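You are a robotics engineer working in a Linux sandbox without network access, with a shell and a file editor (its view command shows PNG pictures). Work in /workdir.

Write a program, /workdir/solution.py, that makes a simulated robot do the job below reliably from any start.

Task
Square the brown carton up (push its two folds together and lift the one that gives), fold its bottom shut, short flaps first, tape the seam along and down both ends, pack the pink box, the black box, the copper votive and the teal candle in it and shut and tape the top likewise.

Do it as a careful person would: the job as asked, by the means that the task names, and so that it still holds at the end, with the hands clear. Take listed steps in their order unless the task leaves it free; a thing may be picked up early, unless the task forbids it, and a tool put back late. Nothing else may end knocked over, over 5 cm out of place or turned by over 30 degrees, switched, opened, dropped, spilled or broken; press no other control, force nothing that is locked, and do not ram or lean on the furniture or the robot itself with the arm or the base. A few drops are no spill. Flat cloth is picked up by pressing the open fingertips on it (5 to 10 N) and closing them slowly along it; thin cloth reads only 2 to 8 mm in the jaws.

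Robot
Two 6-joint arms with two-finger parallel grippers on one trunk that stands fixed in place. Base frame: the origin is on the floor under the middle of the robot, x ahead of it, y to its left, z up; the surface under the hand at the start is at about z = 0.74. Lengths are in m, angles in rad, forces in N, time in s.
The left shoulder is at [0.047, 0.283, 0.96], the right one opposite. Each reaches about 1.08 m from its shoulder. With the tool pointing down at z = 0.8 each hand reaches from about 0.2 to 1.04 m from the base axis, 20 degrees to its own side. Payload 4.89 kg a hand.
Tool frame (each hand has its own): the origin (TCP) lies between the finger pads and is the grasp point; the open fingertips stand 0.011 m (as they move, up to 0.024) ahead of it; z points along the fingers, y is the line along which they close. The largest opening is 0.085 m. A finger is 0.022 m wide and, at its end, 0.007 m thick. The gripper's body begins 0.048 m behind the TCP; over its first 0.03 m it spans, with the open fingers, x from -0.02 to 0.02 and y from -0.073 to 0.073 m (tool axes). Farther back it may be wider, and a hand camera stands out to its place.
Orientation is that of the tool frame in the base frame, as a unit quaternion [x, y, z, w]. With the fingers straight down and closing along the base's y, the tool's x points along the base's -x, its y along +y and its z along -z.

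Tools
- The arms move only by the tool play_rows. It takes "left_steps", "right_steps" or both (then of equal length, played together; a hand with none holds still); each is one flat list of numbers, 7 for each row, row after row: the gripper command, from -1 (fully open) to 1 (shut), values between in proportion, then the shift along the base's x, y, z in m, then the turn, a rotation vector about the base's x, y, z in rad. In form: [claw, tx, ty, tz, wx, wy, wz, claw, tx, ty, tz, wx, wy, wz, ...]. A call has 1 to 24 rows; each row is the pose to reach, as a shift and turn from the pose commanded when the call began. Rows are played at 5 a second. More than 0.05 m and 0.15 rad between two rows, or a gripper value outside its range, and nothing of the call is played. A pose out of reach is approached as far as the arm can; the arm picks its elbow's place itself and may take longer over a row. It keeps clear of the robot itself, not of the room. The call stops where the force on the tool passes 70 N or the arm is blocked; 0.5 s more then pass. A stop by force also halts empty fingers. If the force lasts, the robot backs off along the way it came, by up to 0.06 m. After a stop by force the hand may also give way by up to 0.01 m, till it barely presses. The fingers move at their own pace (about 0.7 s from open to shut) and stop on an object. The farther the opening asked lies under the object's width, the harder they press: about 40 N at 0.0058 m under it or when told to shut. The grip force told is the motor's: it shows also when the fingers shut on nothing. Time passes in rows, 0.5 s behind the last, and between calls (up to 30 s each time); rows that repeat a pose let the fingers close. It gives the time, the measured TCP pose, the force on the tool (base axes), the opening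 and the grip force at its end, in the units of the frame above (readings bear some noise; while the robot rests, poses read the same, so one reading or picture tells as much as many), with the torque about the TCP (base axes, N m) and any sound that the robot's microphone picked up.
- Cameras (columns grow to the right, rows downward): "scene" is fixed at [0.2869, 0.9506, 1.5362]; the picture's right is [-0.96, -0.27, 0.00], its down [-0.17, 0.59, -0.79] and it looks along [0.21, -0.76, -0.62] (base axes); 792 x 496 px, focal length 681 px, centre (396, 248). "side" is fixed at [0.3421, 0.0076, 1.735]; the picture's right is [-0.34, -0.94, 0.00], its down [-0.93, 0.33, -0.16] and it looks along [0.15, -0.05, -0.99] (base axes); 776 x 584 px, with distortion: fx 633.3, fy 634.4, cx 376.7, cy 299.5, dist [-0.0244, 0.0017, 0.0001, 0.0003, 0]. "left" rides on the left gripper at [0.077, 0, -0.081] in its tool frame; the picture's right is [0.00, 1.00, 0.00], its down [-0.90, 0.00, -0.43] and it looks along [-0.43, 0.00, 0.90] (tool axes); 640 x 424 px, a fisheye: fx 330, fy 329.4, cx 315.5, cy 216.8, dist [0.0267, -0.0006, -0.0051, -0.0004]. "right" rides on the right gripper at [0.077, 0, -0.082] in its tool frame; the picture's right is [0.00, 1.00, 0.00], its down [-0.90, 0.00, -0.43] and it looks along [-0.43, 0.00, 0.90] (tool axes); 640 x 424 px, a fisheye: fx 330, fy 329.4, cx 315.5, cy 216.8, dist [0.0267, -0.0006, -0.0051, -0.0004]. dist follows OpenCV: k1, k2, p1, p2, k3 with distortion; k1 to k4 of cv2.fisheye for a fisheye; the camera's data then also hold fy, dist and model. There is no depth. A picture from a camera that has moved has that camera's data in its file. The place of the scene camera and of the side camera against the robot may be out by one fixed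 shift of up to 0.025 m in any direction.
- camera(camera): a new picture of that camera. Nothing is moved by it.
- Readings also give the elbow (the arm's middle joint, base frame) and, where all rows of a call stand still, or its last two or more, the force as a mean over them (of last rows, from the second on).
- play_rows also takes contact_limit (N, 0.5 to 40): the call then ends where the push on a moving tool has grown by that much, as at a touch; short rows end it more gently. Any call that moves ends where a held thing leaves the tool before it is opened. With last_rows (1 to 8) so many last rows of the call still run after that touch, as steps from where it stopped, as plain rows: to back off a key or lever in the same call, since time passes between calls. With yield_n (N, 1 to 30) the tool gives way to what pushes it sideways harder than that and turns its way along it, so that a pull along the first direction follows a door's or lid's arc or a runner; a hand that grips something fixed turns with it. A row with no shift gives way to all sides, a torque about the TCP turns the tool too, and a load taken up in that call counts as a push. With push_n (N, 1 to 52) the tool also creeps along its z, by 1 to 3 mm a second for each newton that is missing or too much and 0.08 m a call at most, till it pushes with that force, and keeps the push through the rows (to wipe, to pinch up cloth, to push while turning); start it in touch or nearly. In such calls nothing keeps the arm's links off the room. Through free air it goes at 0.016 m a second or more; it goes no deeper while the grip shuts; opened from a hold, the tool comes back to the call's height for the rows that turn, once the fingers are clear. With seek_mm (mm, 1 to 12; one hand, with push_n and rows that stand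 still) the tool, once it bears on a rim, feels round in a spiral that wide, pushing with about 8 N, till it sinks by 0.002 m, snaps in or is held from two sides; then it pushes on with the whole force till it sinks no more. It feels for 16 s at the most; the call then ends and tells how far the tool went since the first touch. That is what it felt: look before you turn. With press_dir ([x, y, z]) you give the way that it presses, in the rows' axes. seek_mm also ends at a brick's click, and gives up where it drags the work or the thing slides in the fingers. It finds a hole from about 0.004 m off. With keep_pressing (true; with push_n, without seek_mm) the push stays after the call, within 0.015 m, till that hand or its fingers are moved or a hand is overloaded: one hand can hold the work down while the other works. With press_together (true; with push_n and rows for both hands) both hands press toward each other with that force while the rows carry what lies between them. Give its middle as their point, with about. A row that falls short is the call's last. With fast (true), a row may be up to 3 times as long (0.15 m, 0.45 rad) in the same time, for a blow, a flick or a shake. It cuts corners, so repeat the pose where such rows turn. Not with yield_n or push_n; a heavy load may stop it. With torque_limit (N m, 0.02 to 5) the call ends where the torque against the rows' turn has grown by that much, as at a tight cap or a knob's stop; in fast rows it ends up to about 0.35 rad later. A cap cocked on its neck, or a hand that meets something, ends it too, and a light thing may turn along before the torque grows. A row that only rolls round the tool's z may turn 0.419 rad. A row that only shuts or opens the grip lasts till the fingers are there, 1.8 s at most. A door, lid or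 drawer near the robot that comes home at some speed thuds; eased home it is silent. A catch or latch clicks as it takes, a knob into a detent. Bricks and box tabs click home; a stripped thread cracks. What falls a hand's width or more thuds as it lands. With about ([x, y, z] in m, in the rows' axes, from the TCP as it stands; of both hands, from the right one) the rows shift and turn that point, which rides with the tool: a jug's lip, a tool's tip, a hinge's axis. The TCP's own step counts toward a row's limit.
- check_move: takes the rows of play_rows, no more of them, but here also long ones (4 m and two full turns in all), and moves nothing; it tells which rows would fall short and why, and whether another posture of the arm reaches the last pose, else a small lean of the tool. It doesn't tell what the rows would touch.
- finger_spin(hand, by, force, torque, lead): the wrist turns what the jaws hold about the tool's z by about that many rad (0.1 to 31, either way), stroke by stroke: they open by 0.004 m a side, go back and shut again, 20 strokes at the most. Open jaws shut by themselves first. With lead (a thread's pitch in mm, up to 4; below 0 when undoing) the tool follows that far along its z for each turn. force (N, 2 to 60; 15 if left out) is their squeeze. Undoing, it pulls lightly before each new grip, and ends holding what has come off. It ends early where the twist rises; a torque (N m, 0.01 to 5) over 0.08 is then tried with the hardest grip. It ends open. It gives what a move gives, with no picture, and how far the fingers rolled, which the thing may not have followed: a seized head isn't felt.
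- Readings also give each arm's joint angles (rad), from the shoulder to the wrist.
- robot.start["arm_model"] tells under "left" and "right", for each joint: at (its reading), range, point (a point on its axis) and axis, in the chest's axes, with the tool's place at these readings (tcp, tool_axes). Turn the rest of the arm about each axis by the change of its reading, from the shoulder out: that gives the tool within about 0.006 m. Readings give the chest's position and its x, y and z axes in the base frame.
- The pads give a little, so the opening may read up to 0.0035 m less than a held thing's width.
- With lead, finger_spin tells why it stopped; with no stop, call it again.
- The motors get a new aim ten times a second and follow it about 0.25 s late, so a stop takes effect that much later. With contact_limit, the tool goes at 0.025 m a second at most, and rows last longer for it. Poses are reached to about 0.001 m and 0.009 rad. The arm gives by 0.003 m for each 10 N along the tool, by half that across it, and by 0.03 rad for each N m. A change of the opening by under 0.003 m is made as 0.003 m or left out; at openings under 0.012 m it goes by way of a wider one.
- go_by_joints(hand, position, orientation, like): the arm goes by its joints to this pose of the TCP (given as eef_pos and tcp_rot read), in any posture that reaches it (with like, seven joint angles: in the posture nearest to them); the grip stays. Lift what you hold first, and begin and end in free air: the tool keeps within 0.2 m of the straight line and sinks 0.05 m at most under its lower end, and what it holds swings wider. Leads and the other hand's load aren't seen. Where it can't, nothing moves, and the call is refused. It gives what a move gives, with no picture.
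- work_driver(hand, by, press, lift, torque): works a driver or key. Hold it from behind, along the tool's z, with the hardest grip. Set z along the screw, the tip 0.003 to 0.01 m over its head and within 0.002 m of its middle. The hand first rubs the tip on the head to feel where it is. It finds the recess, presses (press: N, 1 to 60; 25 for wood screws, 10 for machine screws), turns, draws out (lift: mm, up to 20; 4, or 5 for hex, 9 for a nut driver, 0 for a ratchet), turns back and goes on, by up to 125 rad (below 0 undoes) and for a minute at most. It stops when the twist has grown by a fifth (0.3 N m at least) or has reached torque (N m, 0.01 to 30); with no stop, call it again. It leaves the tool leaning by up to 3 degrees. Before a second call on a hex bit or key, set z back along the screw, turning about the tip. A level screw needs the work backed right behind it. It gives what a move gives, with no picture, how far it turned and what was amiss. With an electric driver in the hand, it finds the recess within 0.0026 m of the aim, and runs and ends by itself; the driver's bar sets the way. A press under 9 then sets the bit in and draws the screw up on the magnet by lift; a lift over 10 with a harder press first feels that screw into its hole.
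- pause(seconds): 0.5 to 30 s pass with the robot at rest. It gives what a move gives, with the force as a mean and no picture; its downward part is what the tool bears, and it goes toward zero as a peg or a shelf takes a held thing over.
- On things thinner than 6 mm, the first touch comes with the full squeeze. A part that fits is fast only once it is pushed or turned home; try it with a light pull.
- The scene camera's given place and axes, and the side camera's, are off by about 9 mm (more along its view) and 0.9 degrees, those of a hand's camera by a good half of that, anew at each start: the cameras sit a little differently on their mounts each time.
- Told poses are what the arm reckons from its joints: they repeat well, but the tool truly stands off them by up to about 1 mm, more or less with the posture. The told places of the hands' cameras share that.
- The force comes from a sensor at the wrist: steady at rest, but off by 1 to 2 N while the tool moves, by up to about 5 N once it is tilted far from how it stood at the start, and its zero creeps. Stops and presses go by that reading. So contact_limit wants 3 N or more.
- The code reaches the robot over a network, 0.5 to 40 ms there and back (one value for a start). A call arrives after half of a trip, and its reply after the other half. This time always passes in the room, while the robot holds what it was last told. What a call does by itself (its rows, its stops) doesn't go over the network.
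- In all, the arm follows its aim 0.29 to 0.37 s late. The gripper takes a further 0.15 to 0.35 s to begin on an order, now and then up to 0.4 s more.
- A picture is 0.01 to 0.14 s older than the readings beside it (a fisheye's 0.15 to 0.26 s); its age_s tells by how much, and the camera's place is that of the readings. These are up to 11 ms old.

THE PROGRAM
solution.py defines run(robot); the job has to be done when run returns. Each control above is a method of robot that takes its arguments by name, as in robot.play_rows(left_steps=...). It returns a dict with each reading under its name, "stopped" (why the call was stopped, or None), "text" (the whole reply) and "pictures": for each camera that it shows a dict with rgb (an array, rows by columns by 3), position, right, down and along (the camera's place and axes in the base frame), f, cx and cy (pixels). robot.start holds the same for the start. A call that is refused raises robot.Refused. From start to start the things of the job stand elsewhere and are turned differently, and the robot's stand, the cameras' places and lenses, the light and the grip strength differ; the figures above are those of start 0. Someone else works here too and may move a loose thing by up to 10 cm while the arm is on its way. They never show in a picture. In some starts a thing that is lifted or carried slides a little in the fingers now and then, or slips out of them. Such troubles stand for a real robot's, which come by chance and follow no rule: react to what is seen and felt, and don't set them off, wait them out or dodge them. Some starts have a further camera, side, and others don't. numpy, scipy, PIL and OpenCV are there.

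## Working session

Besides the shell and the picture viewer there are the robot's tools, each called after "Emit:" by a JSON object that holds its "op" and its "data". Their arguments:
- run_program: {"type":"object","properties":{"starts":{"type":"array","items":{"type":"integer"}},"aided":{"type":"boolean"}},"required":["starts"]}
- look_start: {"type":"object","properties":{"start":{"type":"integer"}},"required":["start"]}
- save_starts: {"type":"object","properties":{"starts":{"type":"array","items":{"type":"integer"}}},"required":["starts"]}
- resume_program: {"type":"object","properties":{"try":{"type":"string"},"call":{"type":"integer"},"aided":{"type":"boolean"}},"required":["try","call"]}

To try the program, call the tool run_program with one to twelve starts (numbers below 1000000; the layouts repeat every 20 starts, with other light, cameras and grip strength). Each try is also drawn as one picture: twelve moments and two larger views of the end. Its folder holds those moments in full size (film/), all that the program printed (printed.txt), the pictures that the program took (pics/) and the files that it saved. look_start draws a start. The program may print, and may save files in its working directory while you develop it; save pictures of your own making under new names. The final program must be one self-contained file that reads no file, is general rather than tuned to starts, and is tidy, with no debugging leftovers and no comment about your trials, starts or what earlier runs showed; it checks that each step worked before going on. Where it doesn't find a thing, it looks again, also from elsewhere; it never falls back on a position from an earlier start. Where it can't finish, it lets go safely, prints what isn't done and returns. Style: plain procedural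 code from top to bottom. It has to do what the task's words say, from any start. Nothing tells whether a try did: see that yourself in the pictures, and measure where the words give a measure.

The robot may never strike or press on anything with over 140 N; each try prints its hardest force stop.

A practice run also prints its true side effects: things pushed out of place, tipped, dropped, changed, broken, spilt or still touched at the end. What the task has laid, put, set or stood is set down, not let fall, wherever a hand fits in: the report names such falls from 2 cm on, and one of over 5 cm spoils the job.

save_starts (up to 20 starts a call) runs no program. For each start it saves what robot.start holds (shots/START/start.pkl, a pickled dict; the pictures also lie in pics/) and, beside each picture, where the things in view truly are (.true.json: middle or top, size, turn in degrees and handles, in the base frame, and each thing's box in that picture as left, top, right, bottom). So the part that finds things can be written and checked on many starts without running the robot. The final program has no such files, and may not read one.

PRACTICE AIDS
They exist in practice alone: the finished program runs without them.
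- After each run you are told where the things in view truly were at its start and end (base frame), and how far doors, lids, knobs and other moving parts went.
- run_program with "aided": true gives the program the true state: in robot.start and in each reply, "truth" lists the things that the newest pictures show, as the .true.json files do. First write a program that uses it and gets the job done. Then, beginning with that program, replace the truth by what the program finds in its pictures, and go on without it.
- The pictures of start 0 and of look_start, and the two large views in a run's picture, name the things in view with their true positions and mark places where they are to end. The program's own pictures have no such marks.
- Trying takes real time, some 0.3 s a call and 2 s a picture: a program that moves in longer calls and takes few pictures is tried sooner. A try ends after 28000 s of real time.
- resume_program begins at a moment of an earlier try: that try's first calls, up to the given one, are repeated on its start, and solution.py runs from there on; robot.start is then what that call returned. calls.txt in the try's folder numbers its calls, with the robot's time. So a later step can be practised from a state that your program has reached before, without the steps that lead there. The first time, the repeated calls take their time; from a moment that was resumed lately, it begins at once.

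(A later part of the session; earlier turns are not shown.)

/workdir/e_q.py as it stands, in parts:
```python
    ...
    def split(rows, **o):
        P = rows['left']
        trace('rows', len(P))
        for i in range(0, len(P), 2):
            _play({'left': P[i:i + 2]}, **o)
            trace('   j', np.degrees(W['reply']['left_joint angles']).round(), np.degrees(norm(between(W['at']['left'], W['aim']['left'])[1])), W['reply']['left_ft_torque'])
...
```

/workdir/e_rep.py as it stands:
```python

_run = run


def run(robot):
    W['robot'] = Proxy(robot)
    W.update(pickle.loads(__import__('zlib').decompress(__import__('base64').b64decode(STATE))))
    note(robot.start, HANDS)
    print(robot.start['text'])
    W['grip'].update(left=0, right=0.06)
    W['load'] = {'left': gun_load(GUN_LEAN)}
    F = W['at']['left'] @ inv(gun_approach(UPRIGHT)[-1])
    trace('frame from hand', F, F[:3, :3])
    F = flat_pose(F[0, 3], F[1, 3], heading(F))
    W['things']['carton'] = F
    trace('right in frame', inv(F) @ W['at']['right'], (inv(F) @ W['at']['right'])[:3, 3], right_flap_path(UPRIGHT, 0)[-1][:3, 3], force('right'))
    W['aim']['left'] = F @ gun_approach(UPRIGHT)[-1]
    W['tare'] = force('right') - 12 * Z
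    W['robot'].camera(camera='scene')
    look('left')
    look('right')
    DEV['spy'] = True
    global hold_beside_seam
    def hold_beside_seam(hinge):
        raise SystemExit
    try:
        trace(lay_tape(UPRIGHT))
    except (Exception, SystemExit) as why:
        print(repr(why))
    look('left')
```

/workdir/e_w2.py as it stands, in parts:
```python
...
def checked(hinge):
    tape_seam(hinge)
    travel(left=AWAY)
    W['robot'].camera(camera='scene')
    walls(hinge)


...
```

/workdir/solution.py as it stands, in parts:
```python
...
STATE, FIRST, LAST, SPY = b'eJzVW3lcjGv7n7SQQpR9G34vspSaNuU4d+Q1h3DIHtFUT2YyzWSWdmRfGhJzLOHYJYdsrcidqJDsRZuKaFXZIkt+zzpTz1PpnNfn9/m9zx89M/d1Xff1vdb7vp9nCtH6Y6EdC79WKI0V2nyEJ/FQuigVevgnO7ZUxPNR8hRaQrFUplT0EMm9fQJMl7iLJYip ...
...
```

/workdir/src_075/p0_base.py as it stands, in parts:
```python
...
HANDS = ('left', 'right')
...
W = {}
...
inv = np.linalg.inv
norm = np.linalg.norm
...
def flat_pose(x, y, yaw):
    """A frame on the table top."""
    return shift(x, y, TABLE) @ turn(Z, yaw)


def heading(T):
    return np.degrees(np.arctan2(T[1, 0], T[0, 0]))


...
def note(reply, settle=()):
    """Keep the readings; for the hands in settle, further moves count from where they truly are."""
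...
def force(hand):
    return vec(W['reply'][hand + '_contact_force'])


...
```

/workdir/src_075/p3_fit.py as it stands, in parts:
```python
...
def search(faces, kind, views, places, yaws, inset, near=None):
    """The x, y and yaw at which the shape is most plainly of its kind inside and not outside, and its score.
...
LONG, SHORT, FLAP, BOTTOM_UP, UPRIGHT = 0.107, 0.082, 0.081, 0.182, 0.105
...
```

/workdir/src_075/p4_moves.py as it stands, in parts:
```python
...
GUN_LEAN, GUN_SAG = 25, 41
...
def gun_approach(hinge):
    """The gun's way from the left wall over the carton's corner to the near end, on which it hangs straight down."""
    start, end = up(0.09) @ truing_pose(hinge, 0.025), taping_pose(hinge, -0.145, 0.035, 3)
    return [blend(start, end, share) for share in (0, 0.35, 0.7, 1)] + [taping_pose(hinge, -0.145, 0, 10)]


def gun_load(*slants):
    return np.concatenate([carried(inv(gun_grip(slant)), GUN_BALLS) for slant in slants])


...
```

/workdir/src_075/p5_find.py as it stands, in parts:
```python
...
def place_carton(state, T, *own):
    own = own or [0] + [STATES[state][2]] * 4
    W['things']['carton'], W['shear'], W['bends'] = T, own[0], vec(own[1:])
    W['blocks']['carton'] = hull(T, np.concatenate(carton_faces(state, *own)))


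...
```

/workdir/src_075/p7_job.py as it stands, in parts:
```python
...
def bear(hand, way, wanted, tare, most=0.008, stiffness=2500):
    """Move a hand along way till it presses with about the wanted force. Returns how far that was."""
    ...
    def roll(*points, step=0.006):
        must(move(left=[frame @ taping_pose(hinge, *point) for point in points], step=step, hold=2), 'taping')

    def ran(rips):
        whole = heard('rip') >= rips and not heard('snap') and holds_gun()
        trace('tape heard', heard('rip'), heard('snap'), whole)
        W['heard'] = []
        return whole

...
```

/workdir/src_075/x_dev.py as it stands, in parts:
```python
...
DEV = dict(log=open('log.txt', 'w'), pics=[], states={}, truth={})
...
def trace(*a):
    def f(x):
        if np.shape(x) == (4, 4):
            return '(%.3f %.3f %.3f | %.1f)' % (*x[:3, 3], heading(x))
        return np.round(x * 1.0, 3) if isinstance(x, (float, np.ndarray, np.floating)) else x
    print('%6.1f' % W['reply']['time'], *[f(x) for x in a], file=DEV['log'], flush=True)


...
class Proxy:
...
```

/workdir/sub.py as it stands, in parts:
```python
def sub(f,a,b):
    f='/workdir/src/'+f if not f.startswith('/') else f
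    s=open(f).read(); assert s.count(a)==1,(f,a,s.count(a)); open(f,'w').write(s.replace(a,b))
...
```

```bash
cd /workdir && head -8 runs/076_start704/log.txt | cut -c1-250; sed -i '1i ===== 9' runs/076_start704/log.txt; ./lg 076_start704 | cut -c1-170
```

```text
 636.3 frame from hand (0.425 0.003 0.737 | 13.1) [[ 0.974 -0.226  0.011]
 [ 0.226  0.974 -0.001]
 [-0.01   0.003  1.   ]]
 636.3 right in frame (0.067 -0.000 0.125 | 179.4) [ 0.067 -0.     0.125] [0.066 0.    0.128] [ 0.5 -4.2 12.3]
 636.3 gun off [15. -1. -1.] twist -4.4 lean -0.4 [0.08, 0.06, -0.03]
 636.3   pic 0 scene TRUE [0.403, 0.083, 0.792] 13.0 90 bbf=90 btf=90 bw=92 fbf=90 ftf=90 ltf=89 rbf=89 rtf=89 rw=87
 636.3 gun off [15. -1. -1.] twist -4.4 lean -0.4 [0.08, 0.06, -0.03]
 636.3   pic 1 left TRUE [0.403, 0.083, 0.792] 13.0 90 bbf=90 btf=90 bw=92 fbf=90 ftf=90 ltf=89 rbf=89 rtf=89 rw=87
===== 9
 636.3 frame from hand (0.425 0.003 0.737 | 13.1) [[ 0.974 -0.226 0.011]
 [ 0.226 0.974 -0.001]
 [-0.01 0.003 1. ]]
 636.3 right in frame (0.067 -0.000 0.125 | 179.4) [ 0.067 -0. 0.125] [0.066 0. 0.128] [ 0.5 -4.2 12.3] G [15. -1. -1.] -4.4 -0.4  >> [0.403,0.083,0.792] 13.0 90 bbf=90 b
636.3 pic 1 left G [15. -1. -1.] -4.4 -0.4 
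636.3 pic 2 right [0.403,0.083,0.792] 13.0 90 bbf=90 btf=90 fbf=90 ftf=90 lbf=89 ltf=89 rtf=89
 638.5 l[219,-45,980] F-2,3,-2 o22g28 r[490,18,865] F0,-4,12 o62g3 G [16. -1. -2.] -4.6 -0.7 
 639.7 l[222,-45,979] F-2,3,-2 o22g28  G [16. -1. -2.] -4.6 -0.7 
 641.0 l[225,-44,979] F-3,3,-2 o22g28  G [16. -1. -2.] -4.8 -0.9 
 642.2 l[227,-43,979] F-4,2,-2 o22g27  G [16. -1. -1.] -4.4 0.0 
 643.5 l[227,-44,979] F-6,2,-2 o22g28 heard: rip G [16. 0. -1.] -4.2 0.3 
 644.7  G [15. 2. -1.] -4.2 2.0 
 646.0  G [15. 4. -1.] -4.4 3.3 
 647.2 l[226,-44,979] F-7,1,-2 o24g28  G [14. 5. -1.] -4.0 3.9  >> [0.404,0.083,0.792] 13.0 90 bbf=90 btf=90 fbf=90 ftf=90 lbf=89 ltf=89 rtf=89
 648.5  G [15. 7. -1.] -4.1 6.2 
 649.7 l[225,-44,979] F-8,0,-2 o26g28 r[491,18,865] F2,-2,11 o62g4 G [14. 10. -1.] -4.2 8.1 
 649.7 wall -0.124 11 6.582 1
 651.4 l[226,-44,994] F-8,1,-3 o26g28 heard: snap,rip G [13. 10. -0.] -3.8 8.5 
 651.4 wall -0.124 11 5.989 2
 654.6 l[250,-38,1052] F-4,3,-1 o22g28 heard: rip G [19. 0. -1.] -4.5 0.5 
 657.7 l[296,-28,1067] F-8,1,2 o23g28 heard: rip G [18. 2. -1.] -4.8 1.7 
 657.7 tape heard 2 0 True
 659.1 l[296,-27,1058] F-8,1,1 o23g29 heard: rip G [18. 4. -1.] -4.7 3.1 
 660.4 l[296,-28,1055] F-7,2,-1 o23g29  G [18. 4. -1.] -4.5 3.6 
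 661.6  G [18. 4. -1.] -4.7 3.1 
 662.9 l[296,-28,1052] F-7,2,-2 o23g29  G [18. 4. -0.] -4.0 3.3 
 664.1 l[296,-28,1049] F-7,2,-2 o23g28  G [18. 4. -1.] -4.6 3.6 
 665.4  G [18. 4. -1.] -4.5 3.6 
 666.6 l[296,-28,1046] F-6,2,-2 o23g29  G [18. 4. -1.] -4.4 3.5 
 667.9 l[296,-28,1043] F-6,2,-2 o23g28  G [18. 4. -1.] -4.5 3.6 
 669.1 l[297,-28,1041] F-6,2,-2 o23g29  G [18. 4. -1.] -4.4 3.6 
 671.4 l[336,-19,1043] F-9,0,-3 o27g29  G [16. 13. 0.] -3.5 9.9 
 672.6 l[336,-18,1040] F-9,1,-2 o27g29  G [16. 13. 0.] -3.5 10.6 
 673.8  G [15. 14. 1.] -3.5 10.6 
 675.9 l[371,-11,1038] F-11,0,-3 o32g28 r[492,19,865] F5,-1,11 o61g3 heard: rip G [13. 22. 2.] -2.3 16.8  >> [0.405,0.084,0.792] 13.0 90 bbf=90 btf=90 fbf=90 ftf=90 lbf=8
 675.9 tape heard 2 0 True G [13. 22. 2.] -2.3 16.8 
675.9 pic 29 left
```

```bash
cd /workdir && grep -n "trace" src/p7_job.py | sed -n 1,60p | cut -c1-200; python3 - <<'E'
import glob,re
for d in sorted(glob.glob('runs/0[67]*')):
    try: L=open(d+'/log.txt').read().split('\n')
    except: continue
    if int(d[5:8])<64: continue
    g=None; out=[]
    for l in L:
        if 'gun off' in l: g=re.search(r'\[ *(-?\d+)\.',l)[1]
        elif ' handle ' in l: out.append('h(%s true %s)'%(' '.join(l.split()[2:5]),g))
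        elif 'near, top' in l: out.append('N'+' '.join(l.split()[5:7]))
        elif 'LAID' in l: out.append(l.split(None,1)[1]+' |')
    print(d[5:],' '.join(out)[:330])
E
```

```text
60:        trace('grasp', name, frame, hold[:3, 3], free)
97:        trace('set down', W['at']['right'][2, 3] - hand[2, 3])
120:        trace('parking', name, spot)
152:        trace('station', W['station'], W['spread'], 'place', place, [name for name, _ in moves])
368:    trace('drag', hand, way)
384:        trace('gun slant', slant, gun_room(W['things']['gun'][None], slant))
416:            trace('slide', slide)
452:        trace('handle', slide, (before & after).sum() / (before | after).sum())
483:        trace('tape heard', heard('rip'), heard('snap'), whole)
497:            trace('wall', x, twists[0], way * (tare - force('left')) @ ahead, heard('rip'))
506:        trace('tape did not catch')
536:    trace('near, top, beyond, far', near, top, beyond, far)
064_start304 
065_start205 
066_start310 
067_start218 N-0.122 0.009 N-0.121 0.007 N-0.12 0.006 N-0.119 0.008 N-0.119 0.006
067_start301 N-0.122 0.009 N-0.12 0.01 N-0.122 0.007 N-0.118 0.008 N-0.12 0.007 N-0.122 0.006
067_start302 N-0.12 0.007 N-0.124 0.006 N-0.122 0.006 N-0.122 0.006 N-0.123 0.006
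067_start304 N-0.123 0.011 N-0.125 0.01 N-0.123 0.011 N-0.122 0.009 N-0.123 0.009
067_start310 N-0.117 0.01
067_start311 N-0.121 0.011
067_start314 N-0.12 0.01 N-0.122 0.007 N-0.12 0.007 N-0.119 0.008 N-0.119 0.009
067_start403 N-0.12 0.006 N-0.121 0.003 N-0.12 0.005 N-0.121 0.004 N-0.12 0.005
067_start409 N-0.124 0.011 N-0.124 0.012 N-0.122 0.011 N-0.121 0.008
067_start416 N-0.119 0.012 N-0.122 0.012 N-0.119 0.012 N-0.125 0.009 N-0.123 0.01 N-0.121 0.01 N-0.121 0.009
068_start311 
069_start310 
070_start310 
071_start205 h(0.012 0.944 true 4) N-0.121 0.009 LAID True True 1 | h(0.012 0.941 true 2) N-0.122 0.007 LAID True True 1 |
071_start208 h(0.008 0.927 true 4) N-0.119 0.012 LAID True True 1 | h(0.008 0.898 true 4) N-0.122 0.009 LAID True True 1 |
071_start301 h(0.008 0.954 true -0) N-0.12 0.007 LAID True True 1 | h(0.012 0.929 true -1) N-0.122 0.005 LAID True True 1 |
071_start304 h(0.012 0.946 true 6) N-0.122 0.011 LAID True True 1 | h(0.012 0.949 true 7) N-0.124 0.01 LAID True True 1 |
071_start310 h(0.004 0.155 true 4) h(0.004 0.151 true 4) h(0.004 0.159 true 4) h(0.004 0.15 true 5) h(0.008 0.237 true 6) h(0.008 0.174 true 6) h(0.008 0.177 true 7) h(0.008 0.175 true 7) h(0.008 0.167 true 9) h(0.012 0.168 true 10) h(0.012 0.171 true 10) h(0.012 0.169 true 11) h(0.012 0.935 true 6) N-0.119 0.008 LAID False True 0 |
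071_start311 h(0.0 0.965 true 3) N-0.12 0.01 LAID True True 1 | h(0.0 0.962 true 3)
071_start409 h(0.012 0.929 true 8) N-0.124 0.008 LAID False True 1 | h(0.0 0.942 true 3) N-0.123 0.007 LAID True True 1 |
071_start416 
071_start417 h(0.0 0.972 true -1) N-0.12 0.006 LAID True True 1 | h(0.0 0.979 true -1) N-0.123 0.005 LAID True True 1 |
071_start418 
072_start310 h(0.008 0.923 true 4) N-0.12 0.012 h(0.008 0.913 true 4) N-0.121 0.008 h(0.008 0.919 true 5) N-0.119 0.009 h(0.008 0.915 true 5) N-0.119 0.011 h(0.008 0.917 true 5) N-0.119 0.01 h(0.008 0.916 true 4) N-0.124 0.007
072_start311 
072_start416 h(0.008 0.967 true 6) N-0.119 0.012 h(0.0 0.951 true 6) N-0.123 0.009 h(0.0 0.946 true 7) N-0.121 0.011 h(0.0 0.957 true 7) N-0.122 0.01 h(0.0 0.943 true 6) N-0.124 0.012 h(0.0 0.96 true 7) N-0.122 0.012
072_start503 h(0.0 0.977 true -3) N-0.116 0.005 h(0.0 0.98 true -1) N-0.119 0.005 h(0.0 0.979 true -1) N-0.12 0.005 h(0.0 0.98 true -2) N-0.119 0.003 h(0.0 0.978 true -1) N-0.119 0.003
072_start504 h(0.012 0.941 true 6) N-0.121 0.013 h(0.012 0.95 true 6) N-0.122 0.01 h(0.0 0.98 true 3) N-0.121 0.007 h(0.008 0.678 true 8) h(0.012 0.967 true 7) N-0.12 0.01 h(0.0 0.974 true 4) N-0.119 0.007 h(0.0 0.971 true 5) N-0.12 0.009
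072_start509 h(0.0 0.984 true 1) N-0.12 0.006 h(0.0 0.974 true 1) N-0.12 0.004 h(0.0 0.966 true 2) N-0.119 0.004 h(0.004 0.97 true 2) N-0.121 0.006 h(0.004 0.968 true 2) N-0.12 0.007 h(0.0 0.97 true 2) N-0.121 0.006
072_start516 h(0.016 0.915 true 10) N-0.121 0.015 h(0.016 0.909 true 10) N-0.122 0.012 h(0.016 0.911 true 10) N-0.119 0.012 h(0.016 0.914 true 10) N-0.123 0.011 h(0.012 0.915 true 8) N-0.121 0.011 h(0.012 0.915 true 8) N-0.119 0.012
072_start519 h(0.012 0.925 true 8) N-0.118 0.011 h(0.0 0.924 true 7) N-0.121 0.009 h(0.012 0.925 true 7) N-0.12 0.011 h(0.012 0.957 true 8) N-0.121 0.011 h(0.012 0.957 true 7) N-0.124 0.011 h(0.012 0.918 true 8) N-0.122 0.012
073_start311 h(0.0 0.973 true 3) N-0.12 0.009
074_start600 h(0.012 0.851 true 0) N-0.118 0.009 h(0.012 0.672 true 1) h(0.008 0.825 true -0) N-0.119 0.004
074_start601 h(0.004 0.934 true -4) N-0.118 0.002 h(0.004 0.938 true -3) N-0.116 -0.001
074_start602 h(0.0 0.927 true 4) N-0.119 0.009 h(0.0 0.916 true 4) N-0.119 0.007
074_start605 h(0.0 0.982 true 1) N-0.116 0.007 h(0.0 0.959 true 1) N-0.12 0.005
074_start606 h(0.008 0.923 true 4) N-0.117 0.007 h(0.008 0.899 true 5) N-0.121 0.006
074_start607 h(0.0 0.968 true 2) N-0.119 0.005 h(0.0 0.955 true 1) N-0.12 0.006
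074_start608 h(0.004 0.919 true 1) N-0.12 0.007 h(0.008 0.912 true 5) N-0.122 0.008
074_start611 h(0.012 0.908 true 6) N-0.118 0.01 h(0.008 0.909 true 5) N-0.121 0.008
074_start612 h(0.0 0.979 true -2) N-0.118 0.005 h(0.0 0.963 true -1) N-0.12 0.002
074_start613 h(0.0 0.967 true 1) N-0.12 0.007 h(0.0 0.939 true 3) N-0.122 0.007
074_start614 h(0.004 0.928 true 2) N-0.118 0.007 h(0.004 0.94 true 3) N-0.121 0.005
074_start615 h(0.0 0.978 true -1) N-0.119 0.004 h(0.004 0.969 true 0) N-0.119 0.003
076_start704 
```

```bash
cd /workdir && cat > t_push.py <<'E'
import glob,re,sys
import numpy as np
for d in sorted(sum([glob.glob('runs/'+a) for a in sys.argv[1:]],[])):
    try: L=open(d+'/log.txt').read().split('\n')
    except: continue
    F=[];P=[]; on=False
    for l in L:
        m=re.search(r'l\[([^]]*)\] F\[([^]]*)\] o(\d+)',l)
        if m: f=np.array(eval(m[2])); p=np.array(eval(m[1])); o=int(m[3]); F.append(f); P.append(p)
        if 'TRUE' in l: yaw=np.radians(float(re.search(r'\] (\S+)',l.split('TRUE')[1])[1]))
        if ' handle ' in l: air=f; k0=len(F); marks=[]
        if 'tape heard' in l: marks.append(len(F)-1)
        if 'near, top' in l and len(marks)>=3:
            a=P[marks[2]]-P[marks[0]]; a=a*[1,1,0]; a=a/np.linalg.norm(a)
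            print(d[5:],'%5.1f |'%((air-F[marks[0]])@a),' '.join('%d'%round((air-F[k])@a) for k in range(marks[0]+1,marks[2]+1)), '| z',' '.join('%d'%round(F[k][2]-F[marks[0]][2]) for k in range(marks[0]+1,marks[0]+7)), 'air z %.1f'%(F[marks[0]][2]-air[2]))
E
python3 t_push.py '074*' '072_start516' '072_start519' '071*' '072_start503'
```

```text
071_start205   0.1 | 1 1 1 1 2 1 1 0 2 1 1 1 1 1 | z 0 4 9 9 9 9 air z -0.2
071_start205  -0.2 | 0 0 0 0 0 0 0 0 0 0 1 0 1 0 | z 0 0 1 8 7 8 air z -0.9
071_start208   0.8 | 1 1 1 1 0 0 0 1 1 1 2 1 | z 4 8 9 9 10 9 air z 0.0
071_start208  -0.5 | 0 0 1 1 1 0 0 0 0 0 1 0 0 -1 | z 0 2 8 7 9 9 air z 0.3
071_start301   1.0 | 1 1 1 1 1 2 2 1 2 2 3 3 3 2 3 | z 0 0 4 9 8 9 air z -0.3
071_start301   0.7 | 0 0 0 0 1 2 1 2 1 1 2 3 3 3 2 | z -1 0 0 2 8 10 air z 0.2
071_start304   0.8 | 1 1 1 2 2 2 1 1 2 2 1 2 -1 1 1 0 | z 6 7 10 10 9 8 air z 0.0
071_start304   0.2 | 0 1 1 1 1 1 0 1 1 1 1 -1 0 | z 1 7 9 9 9 9 air z 0.2
071_start310   1.2 | 3 1 1 3 2 2 2 2 3 2 2 4 3 2 1 0 2 1 0 | z 16 6 9 13 6 7 air z 4.7
071_start311  -0.7 | -1 0 0 1 0 0 0 0 0 0 -1 -2 -1 | z 3 9 7 10 9 9 air z -0.1
071_start409   0.7 | 2 2 2 2 2 1 2 1 2 1 0 -2 0 -2 0 | z 16 9 7 9 9 9 air z 5.0
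071_start409   0.1 | 0 0 1 1 1 1 1 1 0 0 1 -1 0 0 -1 -1 | z 1 0 6 8 7 8 air z 0.2
071_start417  -0.3 | 0 -1 0 0 1 1 1 0 0 0 1 1 1 1 0 | z 0 0 1 5 8 8 air z -0.2
071_start417  -0.7 | 0 -1 0 -1 0 1 1 1 1 1 0 1 1 1 1 1 0 | z 1 1 0 2 2 9 air z -0.2
072_start503   0.6 | 1 0 0 0 0 1 2 1 1 1 2 1 1 2 0 | z 1 1 1 4 8 9 air z -0.5
072_start503   0.3 | 0 0 0 0 1 1 1 1 0 1 0 0 0 1 1 1 1 1 | z 0 1 1 0 7 7 air z -0.6
072_start516  -0.2 | 2 1 1 1 0 -1 -1 1 1 -1 0 0 0 | z 15 8 10 9 10 9 air z 0.0
072_start516   0.6 | 2 1 1 2 1 2 1 1 0 0 2 2 2 1 0 0 0 | z 12 7 9 11 8 9 air z -0.3
072_start519   0.4 | 1 1 1 1 1 1 1 0 1 0 1 1 1 1 0 1 | z 7 7 10 10 9 9 air z -0.8
072_start519   0.3 | 0 0 1 1 0 1 0 2 2 2 2 1 1 1 0 1 | z 1 8 8 8 8 8 air z 0.3
074_start600  -0.6 | -1 -1 0 0 0 0 0 0 0 0 1 0 -1 | z 1 2 8 10 10 10 air z 0.0
074_start600  -0.1 | 0 0 0 -1 0 0 0 1 1 1 0 0 2 1 1 1 0 | z 0 0 0 0 6 7 air z -0.3
074_start601  -0.1 | 0 0 -1 0 0 1 1 1 0 0 0 0 1 1 1 0 -2 0 | z 0 1 1 1 5 7 air z 0.0
074_start601   0.3 | 0 -1 0 0 0 -1 0 1 2 1 1 1 1 1 1 -2 0 -2 -1 | z -1 -1 0 0 0 3 air z 0.2
074_start602   0.3 | 1 1 1 1 1 1 1 1 1 -1 1 -1 0 | z 9 8 8 9 8 8 air z -0.2
074_start602   0.9 | 1 1 2 1 2 1 1 2 2 1 0 1 0 1 | z 3 9 8 7 8 8 air z -0.3
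074_start605   0.6 | 1 1 2 2 2 3 2 1 1 2 2 1 1 1 1 1 | z 0 4 9 7 9 10 air z 0.5
074_start605   1.0 | 1 1 0 2 1 1 1 1 1 1 2 2 1 2 0 1 | z 0 0 1 8 7 7 air z -0.3
074_start606   0.6 | 0 0 1 1 2 1 1 1 0 0 0 1 0 1 0 1 -1 0 | z 0 7 7 10 11 8 air z -0.6
074_start606   0.3 | 0 0 1 2 1 1 1 1 1 1 1 1 1 1 0 0 -1 1 | z 0 3 9 11 7 6 air z 0.2
074_start607   0.8 | 1 1 1 2 1 1 1 1 1 2 2 1 1 0 1 | z 0 4 9 9 9 10 air z -0.4
074_start607   0.7 | 0 0 1 1 2 1 1 1 1 2 1 1 0 1 0 1 | z 0 0 7 8 8 8 air z -0.2
074_start608  -0.3 | 0 0 0 0 1 1 1 1 1 1 1 0 0 0 | z 1 1 2 8 8 9 air z -0.5
074_start608   0.9 | 0 0 2 2 1 1 1 1 2 1 1 0 0 1 | z 0 0 8 7 7 8 air z 0.0
074_start611   0.0 | 0 0 0 1 0 0 0 0 1 0 0 1 1 -1 0 | z 7 7 7 8 8 8 air z 0.2
074_start611  -0.0 | 0 1 1 1 1 0 0 0 1 1 1 0 0 0 | z 0 4 9 8 8 8 air z -0.3
074_start612   0.2 | 0 0 0 1 1 1 1 1 1 0 0 1 1 2 1 0 | z 0 0 0 0 7 10 air z -0.7
074_start612   0.5 | 0 0 0 1 0 1 1 2 2 1 1 1 2 1 2 0 -1 | z 0 0 0 0 3 8 air z -0.2
074_start613  -0.3 | 0 0 0 0 1 1 0 0 0 1 1 1 0 -1 -1 -2 -1 | z 0 6 7 7 10 9 air z 0.0
074_start613   0.5 | 1 1 1 2 2 1 1 1 2 1 1 1 1 1 1 -1 -1 0 | z 0 6 8 9 8 8 air z -0.2
074_start614  -0.1 | 0 -1 1 1 0 0 0 0 0 0 0 -1 0 -2 -1 | z 0 2 8 8 7 8 air z 0.4
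074_start614   1.0 | 0 1 1 2 2 2 1 1 1 1 1 1 1 1 1 0 2 1 1 -1 | z 0 0 0 7 8 8 air z -0.5
074_start615   0.3 | 0 0 0 1 1 1 2 1 1 1 1 2 1 1 0 1 | z 0 0 1 7 10 10 air z -0.4
074_start615   0.3 | 0 0 0 0 1 1 1 0 1 1 1 1 2 1 0 1 | z 1 0 0 1 8 9 air z -0.6
```

```bash
cd /workdir && grep -h -B3 "held thing left" runs/0[3-7]*/log.txt | grep -v " pic \|gun off" | python3 -c "
import sys,re
prev=None
for l in sys.stdin:
    if 'held thing left' in l:
        h='r' if 'right hand' in l else 'l'
        def p(x):
            m=re.search(h+r'\[([^]]*)\] F\[[^]]*\] (o\S+)',x or ''); return (x.split()[0],m[1],m[2]) if m else None
        print(h,p(prev),p(l),re.search(r'row \d+',l)[0])
    if ' . l[' in l: prev=l
" | awk '!s[$0]++' | sort | head -70; cat ev
```

```text
l ('100.1', '614, 221, 764', 'o52g6') ('102.0', '622, 282, 810', 'o50') row 3
l ('100.7', '524, 142, 763', 'o50g5') ('102.4', '514, 204, 809', 'o51') row 3
l ('101.1', '614, 222, 764', 'o52g6') ('103.1', '620, 265, 794', 'o50') row 4
l ('102.8', '612, 220, 763', 'o53g6') ('104.2', '619, 270, 786', 'o51') row 3
l ('103.1', '654, 96, 764', 'o48g4') ('104.6', '694, 137, 802', 'o50') row 3
l ('103.2', '452, 198, 919', 'o52g9') ('104.8', '449, 223, 895', 'o50') row 5
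l ('103.6', '465, 161, 764', 'o48g4') ('105.2', '464, 219, 802', 'o50') row 3
l ('104.2', '572, 155, 763', 'o52g5') ('105.9', '569, 218, 810', 'o50') row 3
l ('105.2', '524, 142, 764', 'o49g6') ('107.0', '514, 212, 824', 'o50') row 4
l ('106.8', '656, 96, 764', 'o50g3') ('108.4', '699, 141, 810', 'o49') row 3
l ('107.8', '616, 236, 918', 'o52g3') ('109.2', '616, 238, 910', 'o50') row 1
l ('108.6', '657, 95, 763', 'o52g3') ('110.2', '693, 132, 790', 'o50') row 3
l ('111.1', '772, 140, 764', 'o49g5') ('112.7', '788, 196, 802', 'o50') row 3
l ('111.5', '632, 332, 914', 'o50') ('331.2', '554, 452, 869', 'o0') row 6
l ('114.6', '467, 161, 764', 'o52g8') ('116.3', '466, 223, 809', 'o50') row 3
l ('116.8', '806, 248, 914', 'o50') ('427.0', '942, 354, 877', 'o12') row 6
l ('120.4', '657, 96, 764', 'o48g2') ('121.9', '698, 138, 802', 'o50') row 3
l ('122.0', '495, 208, 764', 'o50g7') ('123.7', '480, 265, 802', 'o51') row 3
l ('127.9', '547, 131, 763', 'o52g5') ('129.4', '546, 190, 802', 'o50') row 3
l ('1296.3', '687, 73, 1042', 'o24g21') ('1303.0', '364, 312, 939', 'o0') row 22
l ('130.0', '773, 142, 764', 'o51g4') ('131.8', '788, 197, 801', 'o50') row 3
l ('137.3', '433, 258, 764', 'o49g6') ('139.0', '412, 319, 809', 'o50') row 3
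l ('140.9', '490, 210, 763', 'o52g5') ('142.6', '480, 273, 810', 'o50') row 3
l ('144.6', '485, 228, 763', 'o54g7') ('146.3', '461, 281, 802', 'o50') row 3
l ('148.4', '436, 260, 763', 'o52g6') ('150.0', '416, 311, 791', 'o50') row 3
l ('150.5', '484, 225, 762', 'o56g4') ('152.0', '463, 270, 777', 'o50') row 2
l ('153.0', '774, 141, 763', 'o51g8') ('154.7', '789, 196, 802', 'o50') row 3
l ('153.3', '484, 226, 764', 'o50g6') ('154.8', '460, 277, 795', 'o50') row 3
l ('154.4', '449, 150, 763', 'o51g5') ('156.1', '446, 216, 817', 'o49') row 4
l ('155.5', '453, 239, 763', 'o52g3') ('157.3', '430, 300, 810', 'o50') row 3
l ('157.0', '437, 252, 762', 'o55g6') ('158.6', '419, 304, 792', 'o50') row 3
l ('157.8', '434, 260, 761', 'o61g13') ('159.5', '412, 319, 807', 'o50') row 3
l ('159.4', '457, 232, 764', 'o47g6') ('161.3', '435, 300, 825', 'o50') row 4
l ('162.0', '507, 211, 764', 'o52g5') ('163.6', '498, 265, 792', 'o50') row 3
l ('162.6', '433, 258, 764', 'o48g7') ('164.5', '411, 319, 810', 'o51') row 3
l ('172.3', '437, 252, 762', 'o54g4') ('173.8', '421, 300, 786', 'o50') row 3
l ('173.2', '450, 148, 763', 'o52g5') ('175.0', '448, 212, 810', 'o50') row 3
l ('174.1', '450, 151, 763', 'o52g5') ('175.8', '448, 217, 817', 'o50') row 4
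l ('175.8', '437, 250, 762', 'o54g4') ('177.3', '422, 293, 766', 'o50') row 3
l ('180.8', '450, 151, 764', 'o49g6') ('182.8', '448, 209, 802', 'o51') row 3
l ('181.6', '442, 235, 927', 'o53g8') ('183.9', '433, 265, 910', 'o49') row 4
l ('183.0', '485, 115, 762', 'o53g6') ('184.9', '477, 175, 802', 'o50') row 3
l ('192.1', '467, 154, 764', 'o49g7') ('193.7', '458, 212, 802', 'o50') row 3
l ('195.7', '389, 390, 938', 'o22g32') ('200.4', '356, 170, 1087', 'o0') row 19
l ('197.4', '467, 154, 763', 'o52g6') ('199.1', '457, 215, 807', 'o50') row 3
l ('197.7', '498, 396, 939', 'o22g33') ('201.2', '461, 241, 1006', 'o0') row 13
l ('207.5', '466, 154, 764', 'o48g6') ('209.2', '456, 212, 801', 'o50') row 3
l ('210.1', '436, 262, 764', 'o48g7') ('211.9', '415, 317, 802', 'o51') row 3
l ('212.2', '694, 72, 763', 'o51g4') ('214.1', '731, 115, 802', 'o50') row 3
l ('212.9', '419, 433, 939', 'o22g36') ('215.7', '420, 342, 1000', 'o0') row 8
l ('215.4', '471, 157, 763', 'o52g6') ('217.3', '459, 227, 824', 'o51') row 4
l ('224.3', '437, 254, 762', 'o54g11') ('225.5', '434, 258, 764', 'o47') row 1
l ('270.6', '379, 410, 939', 'o22g41') ('275.2', '375, 203, 1087', 'o0') row 19
l ('292.4', '562, 452, 939', 'o22g32') ('295.4', '509, 291, 982', 'o0') row 10
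l ('296.5', '421, 433, 938', 'o22g36') ('299.2', '422, 433, 819', 'o0') row 9
l ('299.2', '422, 433, 819', 'o0') None row 9
l ('323.4', '619, 245, 1014', 'o22g37') ('325.8', '510, 369, 943', 'o0') row 10
l ('474.4', '360, 353, 769', 'o22g6') ('476.6', '361, 352, 852', 'o20') row 9
l ('535.8', '496, 381, 768', 'o22g8') ('538.3', '496, 382, 868', 'o22g10') row 8
l ('558.3', '473, 500, 807', 'o67g18') ('559.6', '462, 518, 840', 'o60') row 3
l ('58.6', '381, 124, 764', 'o48g6') ('60.2', '375, 186, 809', 'o50') row 3
l ('59.2', '389, 124, 762', 'o52g6') ('60.8', '392, 182, 800', 'o50') row 3
l ('60.3', '574, 231, 763', 'o52g5') ('62.0', '572, 293, 809', 'o50') row 3
l ('62.4', '388, 124, 763', 'o51g6') ('64.1', '391, 182, 802', 'o50') row 3
l ('63.4', '387, 124, 762', 'o52g6') ('65.1', '388, 169, 785', 'o50') row 3
l ('65.7', '383, 123, 764', 'o49g7') ('67.5', '376, 193, 825', 'o50') row 4
l ('66.3', '390, 121, 762', 'o54g5') ('67.9', '392, 180, 802', 'o50') row 3
l ('687.2', '557, 457, 938', 'o22g22') ('688.7', '548, 409, 926', 'o0') row 3
l ('69.5', '496, 208, 764', 'o48g6') ('71.1', '481, 264, 801', 'o50') row 3
l ('704.1', '379, 413, 939', 'o22g41') ('707.3', '368, 268, 956', 'o0') row 11
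#!/bin/bash
# ev RUN: unusual events per start
for d in runs/$1*; do python3 - $d <<'P'
import sys,re
d=sys.argv[1]; o=[]; step=0; cnt={}
for l in open(d+'/log.txt'):
    m=re.match(r' *([\d.]+) (.*)',l)
    if not m: continue
    t,r=m.groups(); t=t.split('.')[0]
    if r.startswith('====='): step=int(r.split()[1]); continue
    if r.startswith('near, top'): cnt[step]=cnt.get(step,0)+1
    if 'tape heard' in r and 'False' in r: o.append('%s s%d %s'%(t,step,r))
    if re.match('drag|centre|Traceback',r): o.append('%s s%d %s'%(t,step,r[:30]))
    if r.startswith('slide') and float(r.split()[1])>.03: o.append('%s %s'%(t,r))
    if r.startswith('set down') and not (-0.006<float(r.split()[-1])<0.003): o.append('%s s%d set down %s'%(t,step,r.split()[-1]))
    for k,n in (('held thing left','LEFT'),('out of reach','REACH'),('thud','THUD'),('blocked','BLOCK'),('70 N','FORCE'),('passed','FORCE')):
        if k in r and r.startswith('   .') and not (step==1 and n=='LEFT' and ' o50 ' in r+' '): o.append('%s s%d %s'%(t,step,n))
print(d.split('start')[1],cnt,'; '.join(o)[:400])
P
done
```

```bash
cd /workdir && python3 - <<'E'
import glob,re
seen=set()
for d in sorted(glob.glob('runs/0[3-7]*')):
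    try: L=open(d+'/log.txt').read().split('\n')
    except: continue
    name=None; tg=None; prev=None; step=0
    for l in L:
        if '=====' in l: step=int(l.split('=====')[1].split()[0])
        if ' grasp ' in l: name=' '.join(l.split()[2:4])
        m=re.search(r'r\[([^]]*)\] F\[[^]]*\] o(\d+)(g\d+)?',l)
        if not m: continue
        z=eval(m[1]); t=float(l.split()[0])
        if z[2]<800 and m[3]: tg=t; z0=z
        if 'held thing left' in l and 'right hand' in l and name and tg and t-tg<25 and step in (1,2,5,7):
            print(d[5:],step,name,'dt %.1f'%(t-tg),z0,'->',z,'o',m[2],m[3],'thud' in l)
E
```

```text
038_start9 1 black box dt 3.8 (359, -173, 771) -> (415, -111, 908) o 42 None True
041_start103 1 copper votive dt 1.4 (556, 81, 797) -> (556, 80, 881) o 46 None False
041_start103 1 black box dt 1.9 (557, -134, 770) -> (557, -135, 890) o 42 None False
041_start103 7 pink box dt 1.4 (754, -61, 780) -> (754, -61, 862) o 45 None False
047_start103 1 copper votive dt 24.7 (754, -378, 797) -> (726, -15, 879) o 49 None False
047_start104 7 black box dt 4.6 (566, -193, 772) -> (554, -168, 1111) o 42 None True
047_start109 1 teal candle dt 16.1 (613, 223, 797) -> (378, 80, 887) o 44 None False
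047_start109 7 black box dt 1.3 (529, 177, 770) -> (528, 178, 855) o 42 None False
049_start103 7 pink box dt 1.7 (660, 205, 780) -> (660, 205, 889) o 45 None False
053_start107 1 copper votive dt 23.6 (372, -127, 797) -> (546, -17, 878) o 60 None False
053_start119 7 pink box dt 1.7 (316, -220, 779) -> (316, -220, 895) o 45 None False
054_start123 1 black box dt 1.8 (557, -134, 771) -> (556, -134, 888) o 42 None False
055_start119 7 pink box dt 1.8 (317, -220, 780) -> (317, -221, 890) o 45 None False
055_start131 1 black box dt 4.1 (455, -84, 771) -> (499, -149, 915) o 42 None True
056_start143 7 black box dt 1.5 (570, -202, 770) -> (569, -202, 876) o 41 None False
057_start131 1 black box dt 1.7 (455, -82, 771) -> (455, -82, 890) o 42 None False
061_start205 7 black box dt 5.9 (766, -108, 771) -> (649, -51, 1195) o 42 None True
061_start211 7 black box dt 2.2 (612, 256, 771) -> (612, 256, 891) o 42 None True
062_start306 1 black box dt 24.0 (735, -105, 770) -> (519, -103, 922) o 50 None False
067_start218 1 pink box dt 24.9 (464, -201, 786) -> (505, -9, 900) o 50 None False
067_start218 7 black box dt 3.7 (586, -229, 770) -> (585, -229, 988) o 42 None True
067_start301 1 pink box dt 1.2 (547, -94, 780) -> (546, -94, 856) o 45 None False
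067_start409 1 pink box dt 1.7 (446, -234, 780) -> (446, -234, 899) o 45 None False
074_start607 1 copper votive dt 24.7 (372, -126, 796) -> (544, -8, 902) o 41 None False
074_start611 7 black box dt 1.5 (357, 284, 770) -> (357, 284, 875) o 42 None False
```

```bash
cd /workdir && cat sub.py && sed -n 470,550p src/p7_job.py
```

```text
def sub(f,a,b):
    f='/workdir/src/'+f if not f.startswith('/') else f
    s=open(f).read(); assert s.count(a)==1,(f,a,s.count(a)); open(f,'w').write(s.replace(a,b))
def redef(f,first,nxt,new):
    f='/workdir/src/'+f; s=open(f).read(); a=s.index(first); b=s.index(nxt,a+1) if nxt else len(s); open(f,'w').write(s[:a]+new+s[b:])

def lay_tape(hinge):
    """Roll the tape up the near end, along the seam and down the far end, and cut it.

    Returns whether the tape was heard to run on each of the three, and to part only when it was well down the far end."""
    frame = W['things']['carton']
    ahead = frame[:3, 0]

    def roll(*points, step=0.006):
        must(move(left=[frame @ taping_pose(hinge, *point) for point in points], step=step, hold=2), 'taping')

    def ran(rips):
        whole = heard('rip') >= rips and not heard('snap') and holds_gun()
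        trace('tape heard', heard('rip'), heard('snap'), whole)
        W['heard'] = []
        return whole

    def press_on_wall(x, heights, pitch, way):
        roll((x, heights[0], pitch), step=0.012)
        tare = force('left')
        x += way * bear('left', way * ahead, 2.6, tare, 0.024, 800)
        twists = [2, 3.2, 4.5, 6, 8, 11]
        for z, wanted in zip(heights[1:], (6, 4.5)):
            roll((x, z, pitch, way * twists[0]))
            while twists[1:] and way * (tare - force('left')) @ ahead < wanted:
                del twists[0]
                roll((x, z, pitch, way * twists[0]))
            trace('wall', x, twists[0], way * (tare - force('left')) @ ahead, heard('rip'))
        return x, way * twists[0]

    low = -0.047 if hinge == BOTTOM_UP else -0.044
    W['heard'] = []
    for pitch in (15, 17, 15, 18):
        near, twist = press_on_wall(-0.133, (low, low, -0.028), pitch, 1)
        if heard('rip'):
            break
        trace('tape did not catch')
        roll((-0.135, -0.028, pitch))
    else:
        return False
    W['heard'] = []
    roll((near, 0.004, pitch, twist), (near, 0.012, 14, 1), (near + 0.003, 0.02, 10), (near + 0.011, 0.027, 4),
         (near + 0.023, 0.027, 0))
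    if not ran(1):
        return False
    tare = force('left')
    roll((near + 0.023, 0.019, 0))
    top = 0.019 - bear('left', -Z, 8, tare, 0.016)
    beyond = near + 0.238 + top
    for x, pitch, sink in ((-0.07, -3, 0), (-0.04, -5, 0), (0.02, -5, 0), (0.06, -20, 0.001), (0.075, -35, 0.0025),
                           (0.09, -50, 0.0025)):
        top -= sink
        roll((x, top, pitch), step=0.008)
        if x == -0.04 and W['grip']['right'] > 0:
            if not ran(1):
                return False
            hold_beside_seam(hinge)
        if (tare - force('left')) @ ahead > 5:
            return False
        top -= bear('left', -Z, 8, tare, 0.004, 2500 + 28 * pitch)
    roll((beyond, top, -50))
    if not ran(3):
        return False
    far, twist = press_on_wall(beyond, top - vec(0.01, 0.02, 0.04), -50, -1)
    whole = ran(1)
    roll((far, top - 0.059, -50, twist), step=0.002)
    trace('near, top, beyond, far', near, top, beyond, far)
    snaps = heard('snap')
    for depth, pitch in ((0.059, -42), (0.056, -38), (0.051, -34), (0.045, -29)):
        roll((far, top - depth, pitch, twist))
        if heard('snap') > snaps:
            break
    roll((far, top - depth, pitch))
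    return whole and heard('snap') > 0


def clear_gun():
    """Take the gun's head off the carton, whichever face it is on."""
    frame = W['things']['carton']
    x = apply(inv(frame) @ W['aim']['left'] @ inv(gun_grip(GUN_LEAN)), ROLLER)[0]
    out = frame[:3, 0] * np.sign(x) * (abs(x) > 0.1)
```

```bash
cd /workdir && python3 - <<'E'
from sub import *
sub('p7_job.py','''    low = -0.047 if hinge == BOTTOM_UP else -0.044
    W['heard'] = []
''','''    low = -0.047 if hinge == BOTTOM_UP else -0.044
    in_air = force('left')
    W['heard'] = []
''')
sub('p7_job.py','''    if not ran(1):
        return False
    tare = force('left')
    roll((near + 0.023, 0.019, 0))
    top = 0.019 - bear('left', -Z, 8, tare, 0.016)
''','''    top = 0.027
    while (in_air - force('left')) @ ahead > 3.5 and top < 0.045:
        top += 0.007
        trace('hooked', top)
        roll((near + 0.023, top, 0))
    if not ran(1):
        return False
    tare = force('left')
    roll((near + 0.023, top - 0.008, 0))
    top -= 0.008 + bear('left', -Z, 8, tare, 0.016)
''')
sub('p7_job.py','''        if x == -0.04 and W['grip']['right'] > 0:
            if not ran(1):
                return False
            hold_beside_seam(hinge)
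        if (tare - force('left')) @ ahead > 5:
            return False
''','''        if (in_air - force('left')) @ ahead > 5:
            return False
        if x == -0.04 and W['grip']['right'] > 0:
            if not ran(1):
                return False
            hold_beside_seam(hinge)
''')
E
cat e_w2.py > e_rep.py; cat >> e_rep.py <<'E'


def run(robot):
    W['robot'] = Proxy(robot)
    W.update(pickle.loads(__import__('zlib').decompress(__import__('base64').b64decode(STATE))))
    note(robot.start, HANDS)
    trace('=====', 9)
    W['grip'].update(left=0, right=0.06)
    W['load'] = {'left': gun_load(GUN_LEAN)}
    del W['blocks']['gun']
    F = W['at']['left'] @ inv(gun_approach(UPRIGHT)[-1])
    F = flat_pose(F[0, 3] - 0.002, F[1, 3], heading(F))
    place_carton('top shut', F)
    W['aim']['left'] = F @ gun_approach(UPRIGHT)[-1]
    W['tare'] = force('right') - 12 * Z
    DEV['spy'] = True
    global fetch_gun, ready_gun
    f, r = fetch_gun, ready_gun
    def fetch_gun():
        global fetch_gun
        fetch_gun = f
    def ready_gun(hinge):
        global ready_gun
        ready_gun = r
        return True
    try:
        checked(UPRIGHT)
    except (Exception, SystemExit) as why:
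        print(repr(why))
        trace(traceback.format_exc())
E
EXP=e_rep.py ./mk 9 072_start504 9
```

```text
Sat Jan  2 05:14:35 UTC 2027
resume 072_start504 call ['305', '695.0', 's', 'play_rows']
```

Emit:
{"op": "resume_program", "data": {"try": "075_start704", "call": 275, "aided": true}}

```text
start 704: the program ran to its end; ended at 774 s after 134 calls; force stops 0; side effects: carton back top is still touched; carton front top is still touched; picture: runs/077_start704/film.png
truly, at the start (base frame, m): brown carton middle [0.347, 0.143, 0.742], turned -63.0 degrees; pink box middle [0.253, -0.196, 0.763], turned -48.0 degrees; brown carton inside top [0.307, 0.123, 0.823], turned -63.0 degrees; black box middle [0.567, -0.193, 0.757], turned -139.0 degrees; copper votive middle [0.433, -0.25, 0.771], turned -37.0 degrees; teal candle middle [0.347, -0.245, 0.773], turned 101.0 degrees; video lamp switch middle [0.65, -0.502, 1.033], slid to 0.008 (shut 0.0, open 0.008); red tape gun middle [0.436, 0.416, 0.769], turned 11.0 degrees; brown carton left top flap middle [0.413, 0.205, 0.748], turned to 0.0 degrees (shut 90.0, open 0.0); brown carton front top flap middle [0.428, 0.185, 0.742], turned to 0.0 degrees (shut 90.0, open 0.0); brown carton right wall middle [0.431, -0.022, 0.745], turned to 2.0 degrees (shut 90.0, open 0.0); brown carton right bottom flap middle [0.353, -0.061, 0.745], turned to -0.0 degrees (shut 90.0, open 0.0); brown carton back wall middle [0.419, 0.001, 0.751], turned to 178.0 degrees (shut 90.0, open 0.0); brown carton right top flap middle [0.509, 0.018, 0.745], turned to -0.0 degrees (shut 90.0, open 0.0); brown carton back bottom flap middle [0.338, -0.041, 0.751], turned to 0.0 degrees (shut 90.0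, open 0.0); carton leaflet middle [0.743, 0.009, 0.873], turned -91.0 degrees
truly, at the end (base frame, m): brown carton middle [0.403, 0.083, 0.792], turned 13.0 degrees; pink box middle [0.453, 0.042, 0.77], turned 104.0 degrees; black box middle [0.397, -0.033, 0.764], turned 104.0 degrees; brown carton right top flap middle [0.49, 0.018, 0.839], turned to 89.6 degrees (shut 90.0, open 0.0); brown carton back top flap middle [0.438, -0.035, 0.845], turned to 86.8 degrees (shut 90.0, open 0.0); brown carton front top flap middle [0.413, 0.043, 0.845], turned to 86.9 degrees (shut 90.0, open 0.0); brown carton right wall middle [0.529, 0.028, 0.792], turned to 87.6 degrees (shut 90.0, open 0.0); brown carton back wall middle [0.447, -0.075, 0.792], turned to 92.4 degrees (shut 90.0, open 0.0); brown carton left top flap middle [0.36, -0.009, 0.839], turned to 89.6 degrees (shut 90.0, open 0.0); brown carton front bottom flap middle [0.413, 0.043, 0.742], turned to 90.0 degrees (shut 90.0, open 0.0); red tape gun middle [0.383, 0.133, 0.789], turned 23.0 degrees; brown carton left wall middle [0.321, -0.02, 0.792], turned to 87.6 degrees (shut 90.0, open 0.0); carton leaflet middle [0.743, 0.009, 0.873], turned -91.0 degrees
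truly, parts that move: video lamp switch slides from 0 (shut) to 8 (open) mm: 8 at the start, 8 to 8 on the way, 8 at the end; brown carton left top flap turns from 90 (shut) to 0 (open) degrees: 0 at the start, 0 to 90 on the way, 89.6 at the end; brown carton front top flap turns from 90 (shut) to 0 (open) degrees: 0 at the start, 0 to 90.3 on the way, 86.9 at the end; brown carton right wall turns from 90 (shut) to 0 (open) degrees: 2 at the start, 2 to 87.6 on the way, 87.6 at the end; brown carton right bottom flap turns from 90 (shut) to 0 (open) degrees: -0 at the start, -0 to -0 on the way, -0 at the end; brown carton back wall turns from 90 (shut) to 0 (open) degrees: 178 at the start, 92.4 to 178 on the way, 92.4 at the end; brown carton right top flap turns from 90 (shut) to 0 (open) degrees: -0 at the start, -0 to 90 on the way, 89.6 at the end; brown carton back bottom flap turns from 90 (shut) to 0 (open) degrees: 0 at the start, 0 to 0 on the way, 0 at the end
Stuck('the gun is not to be found')
```

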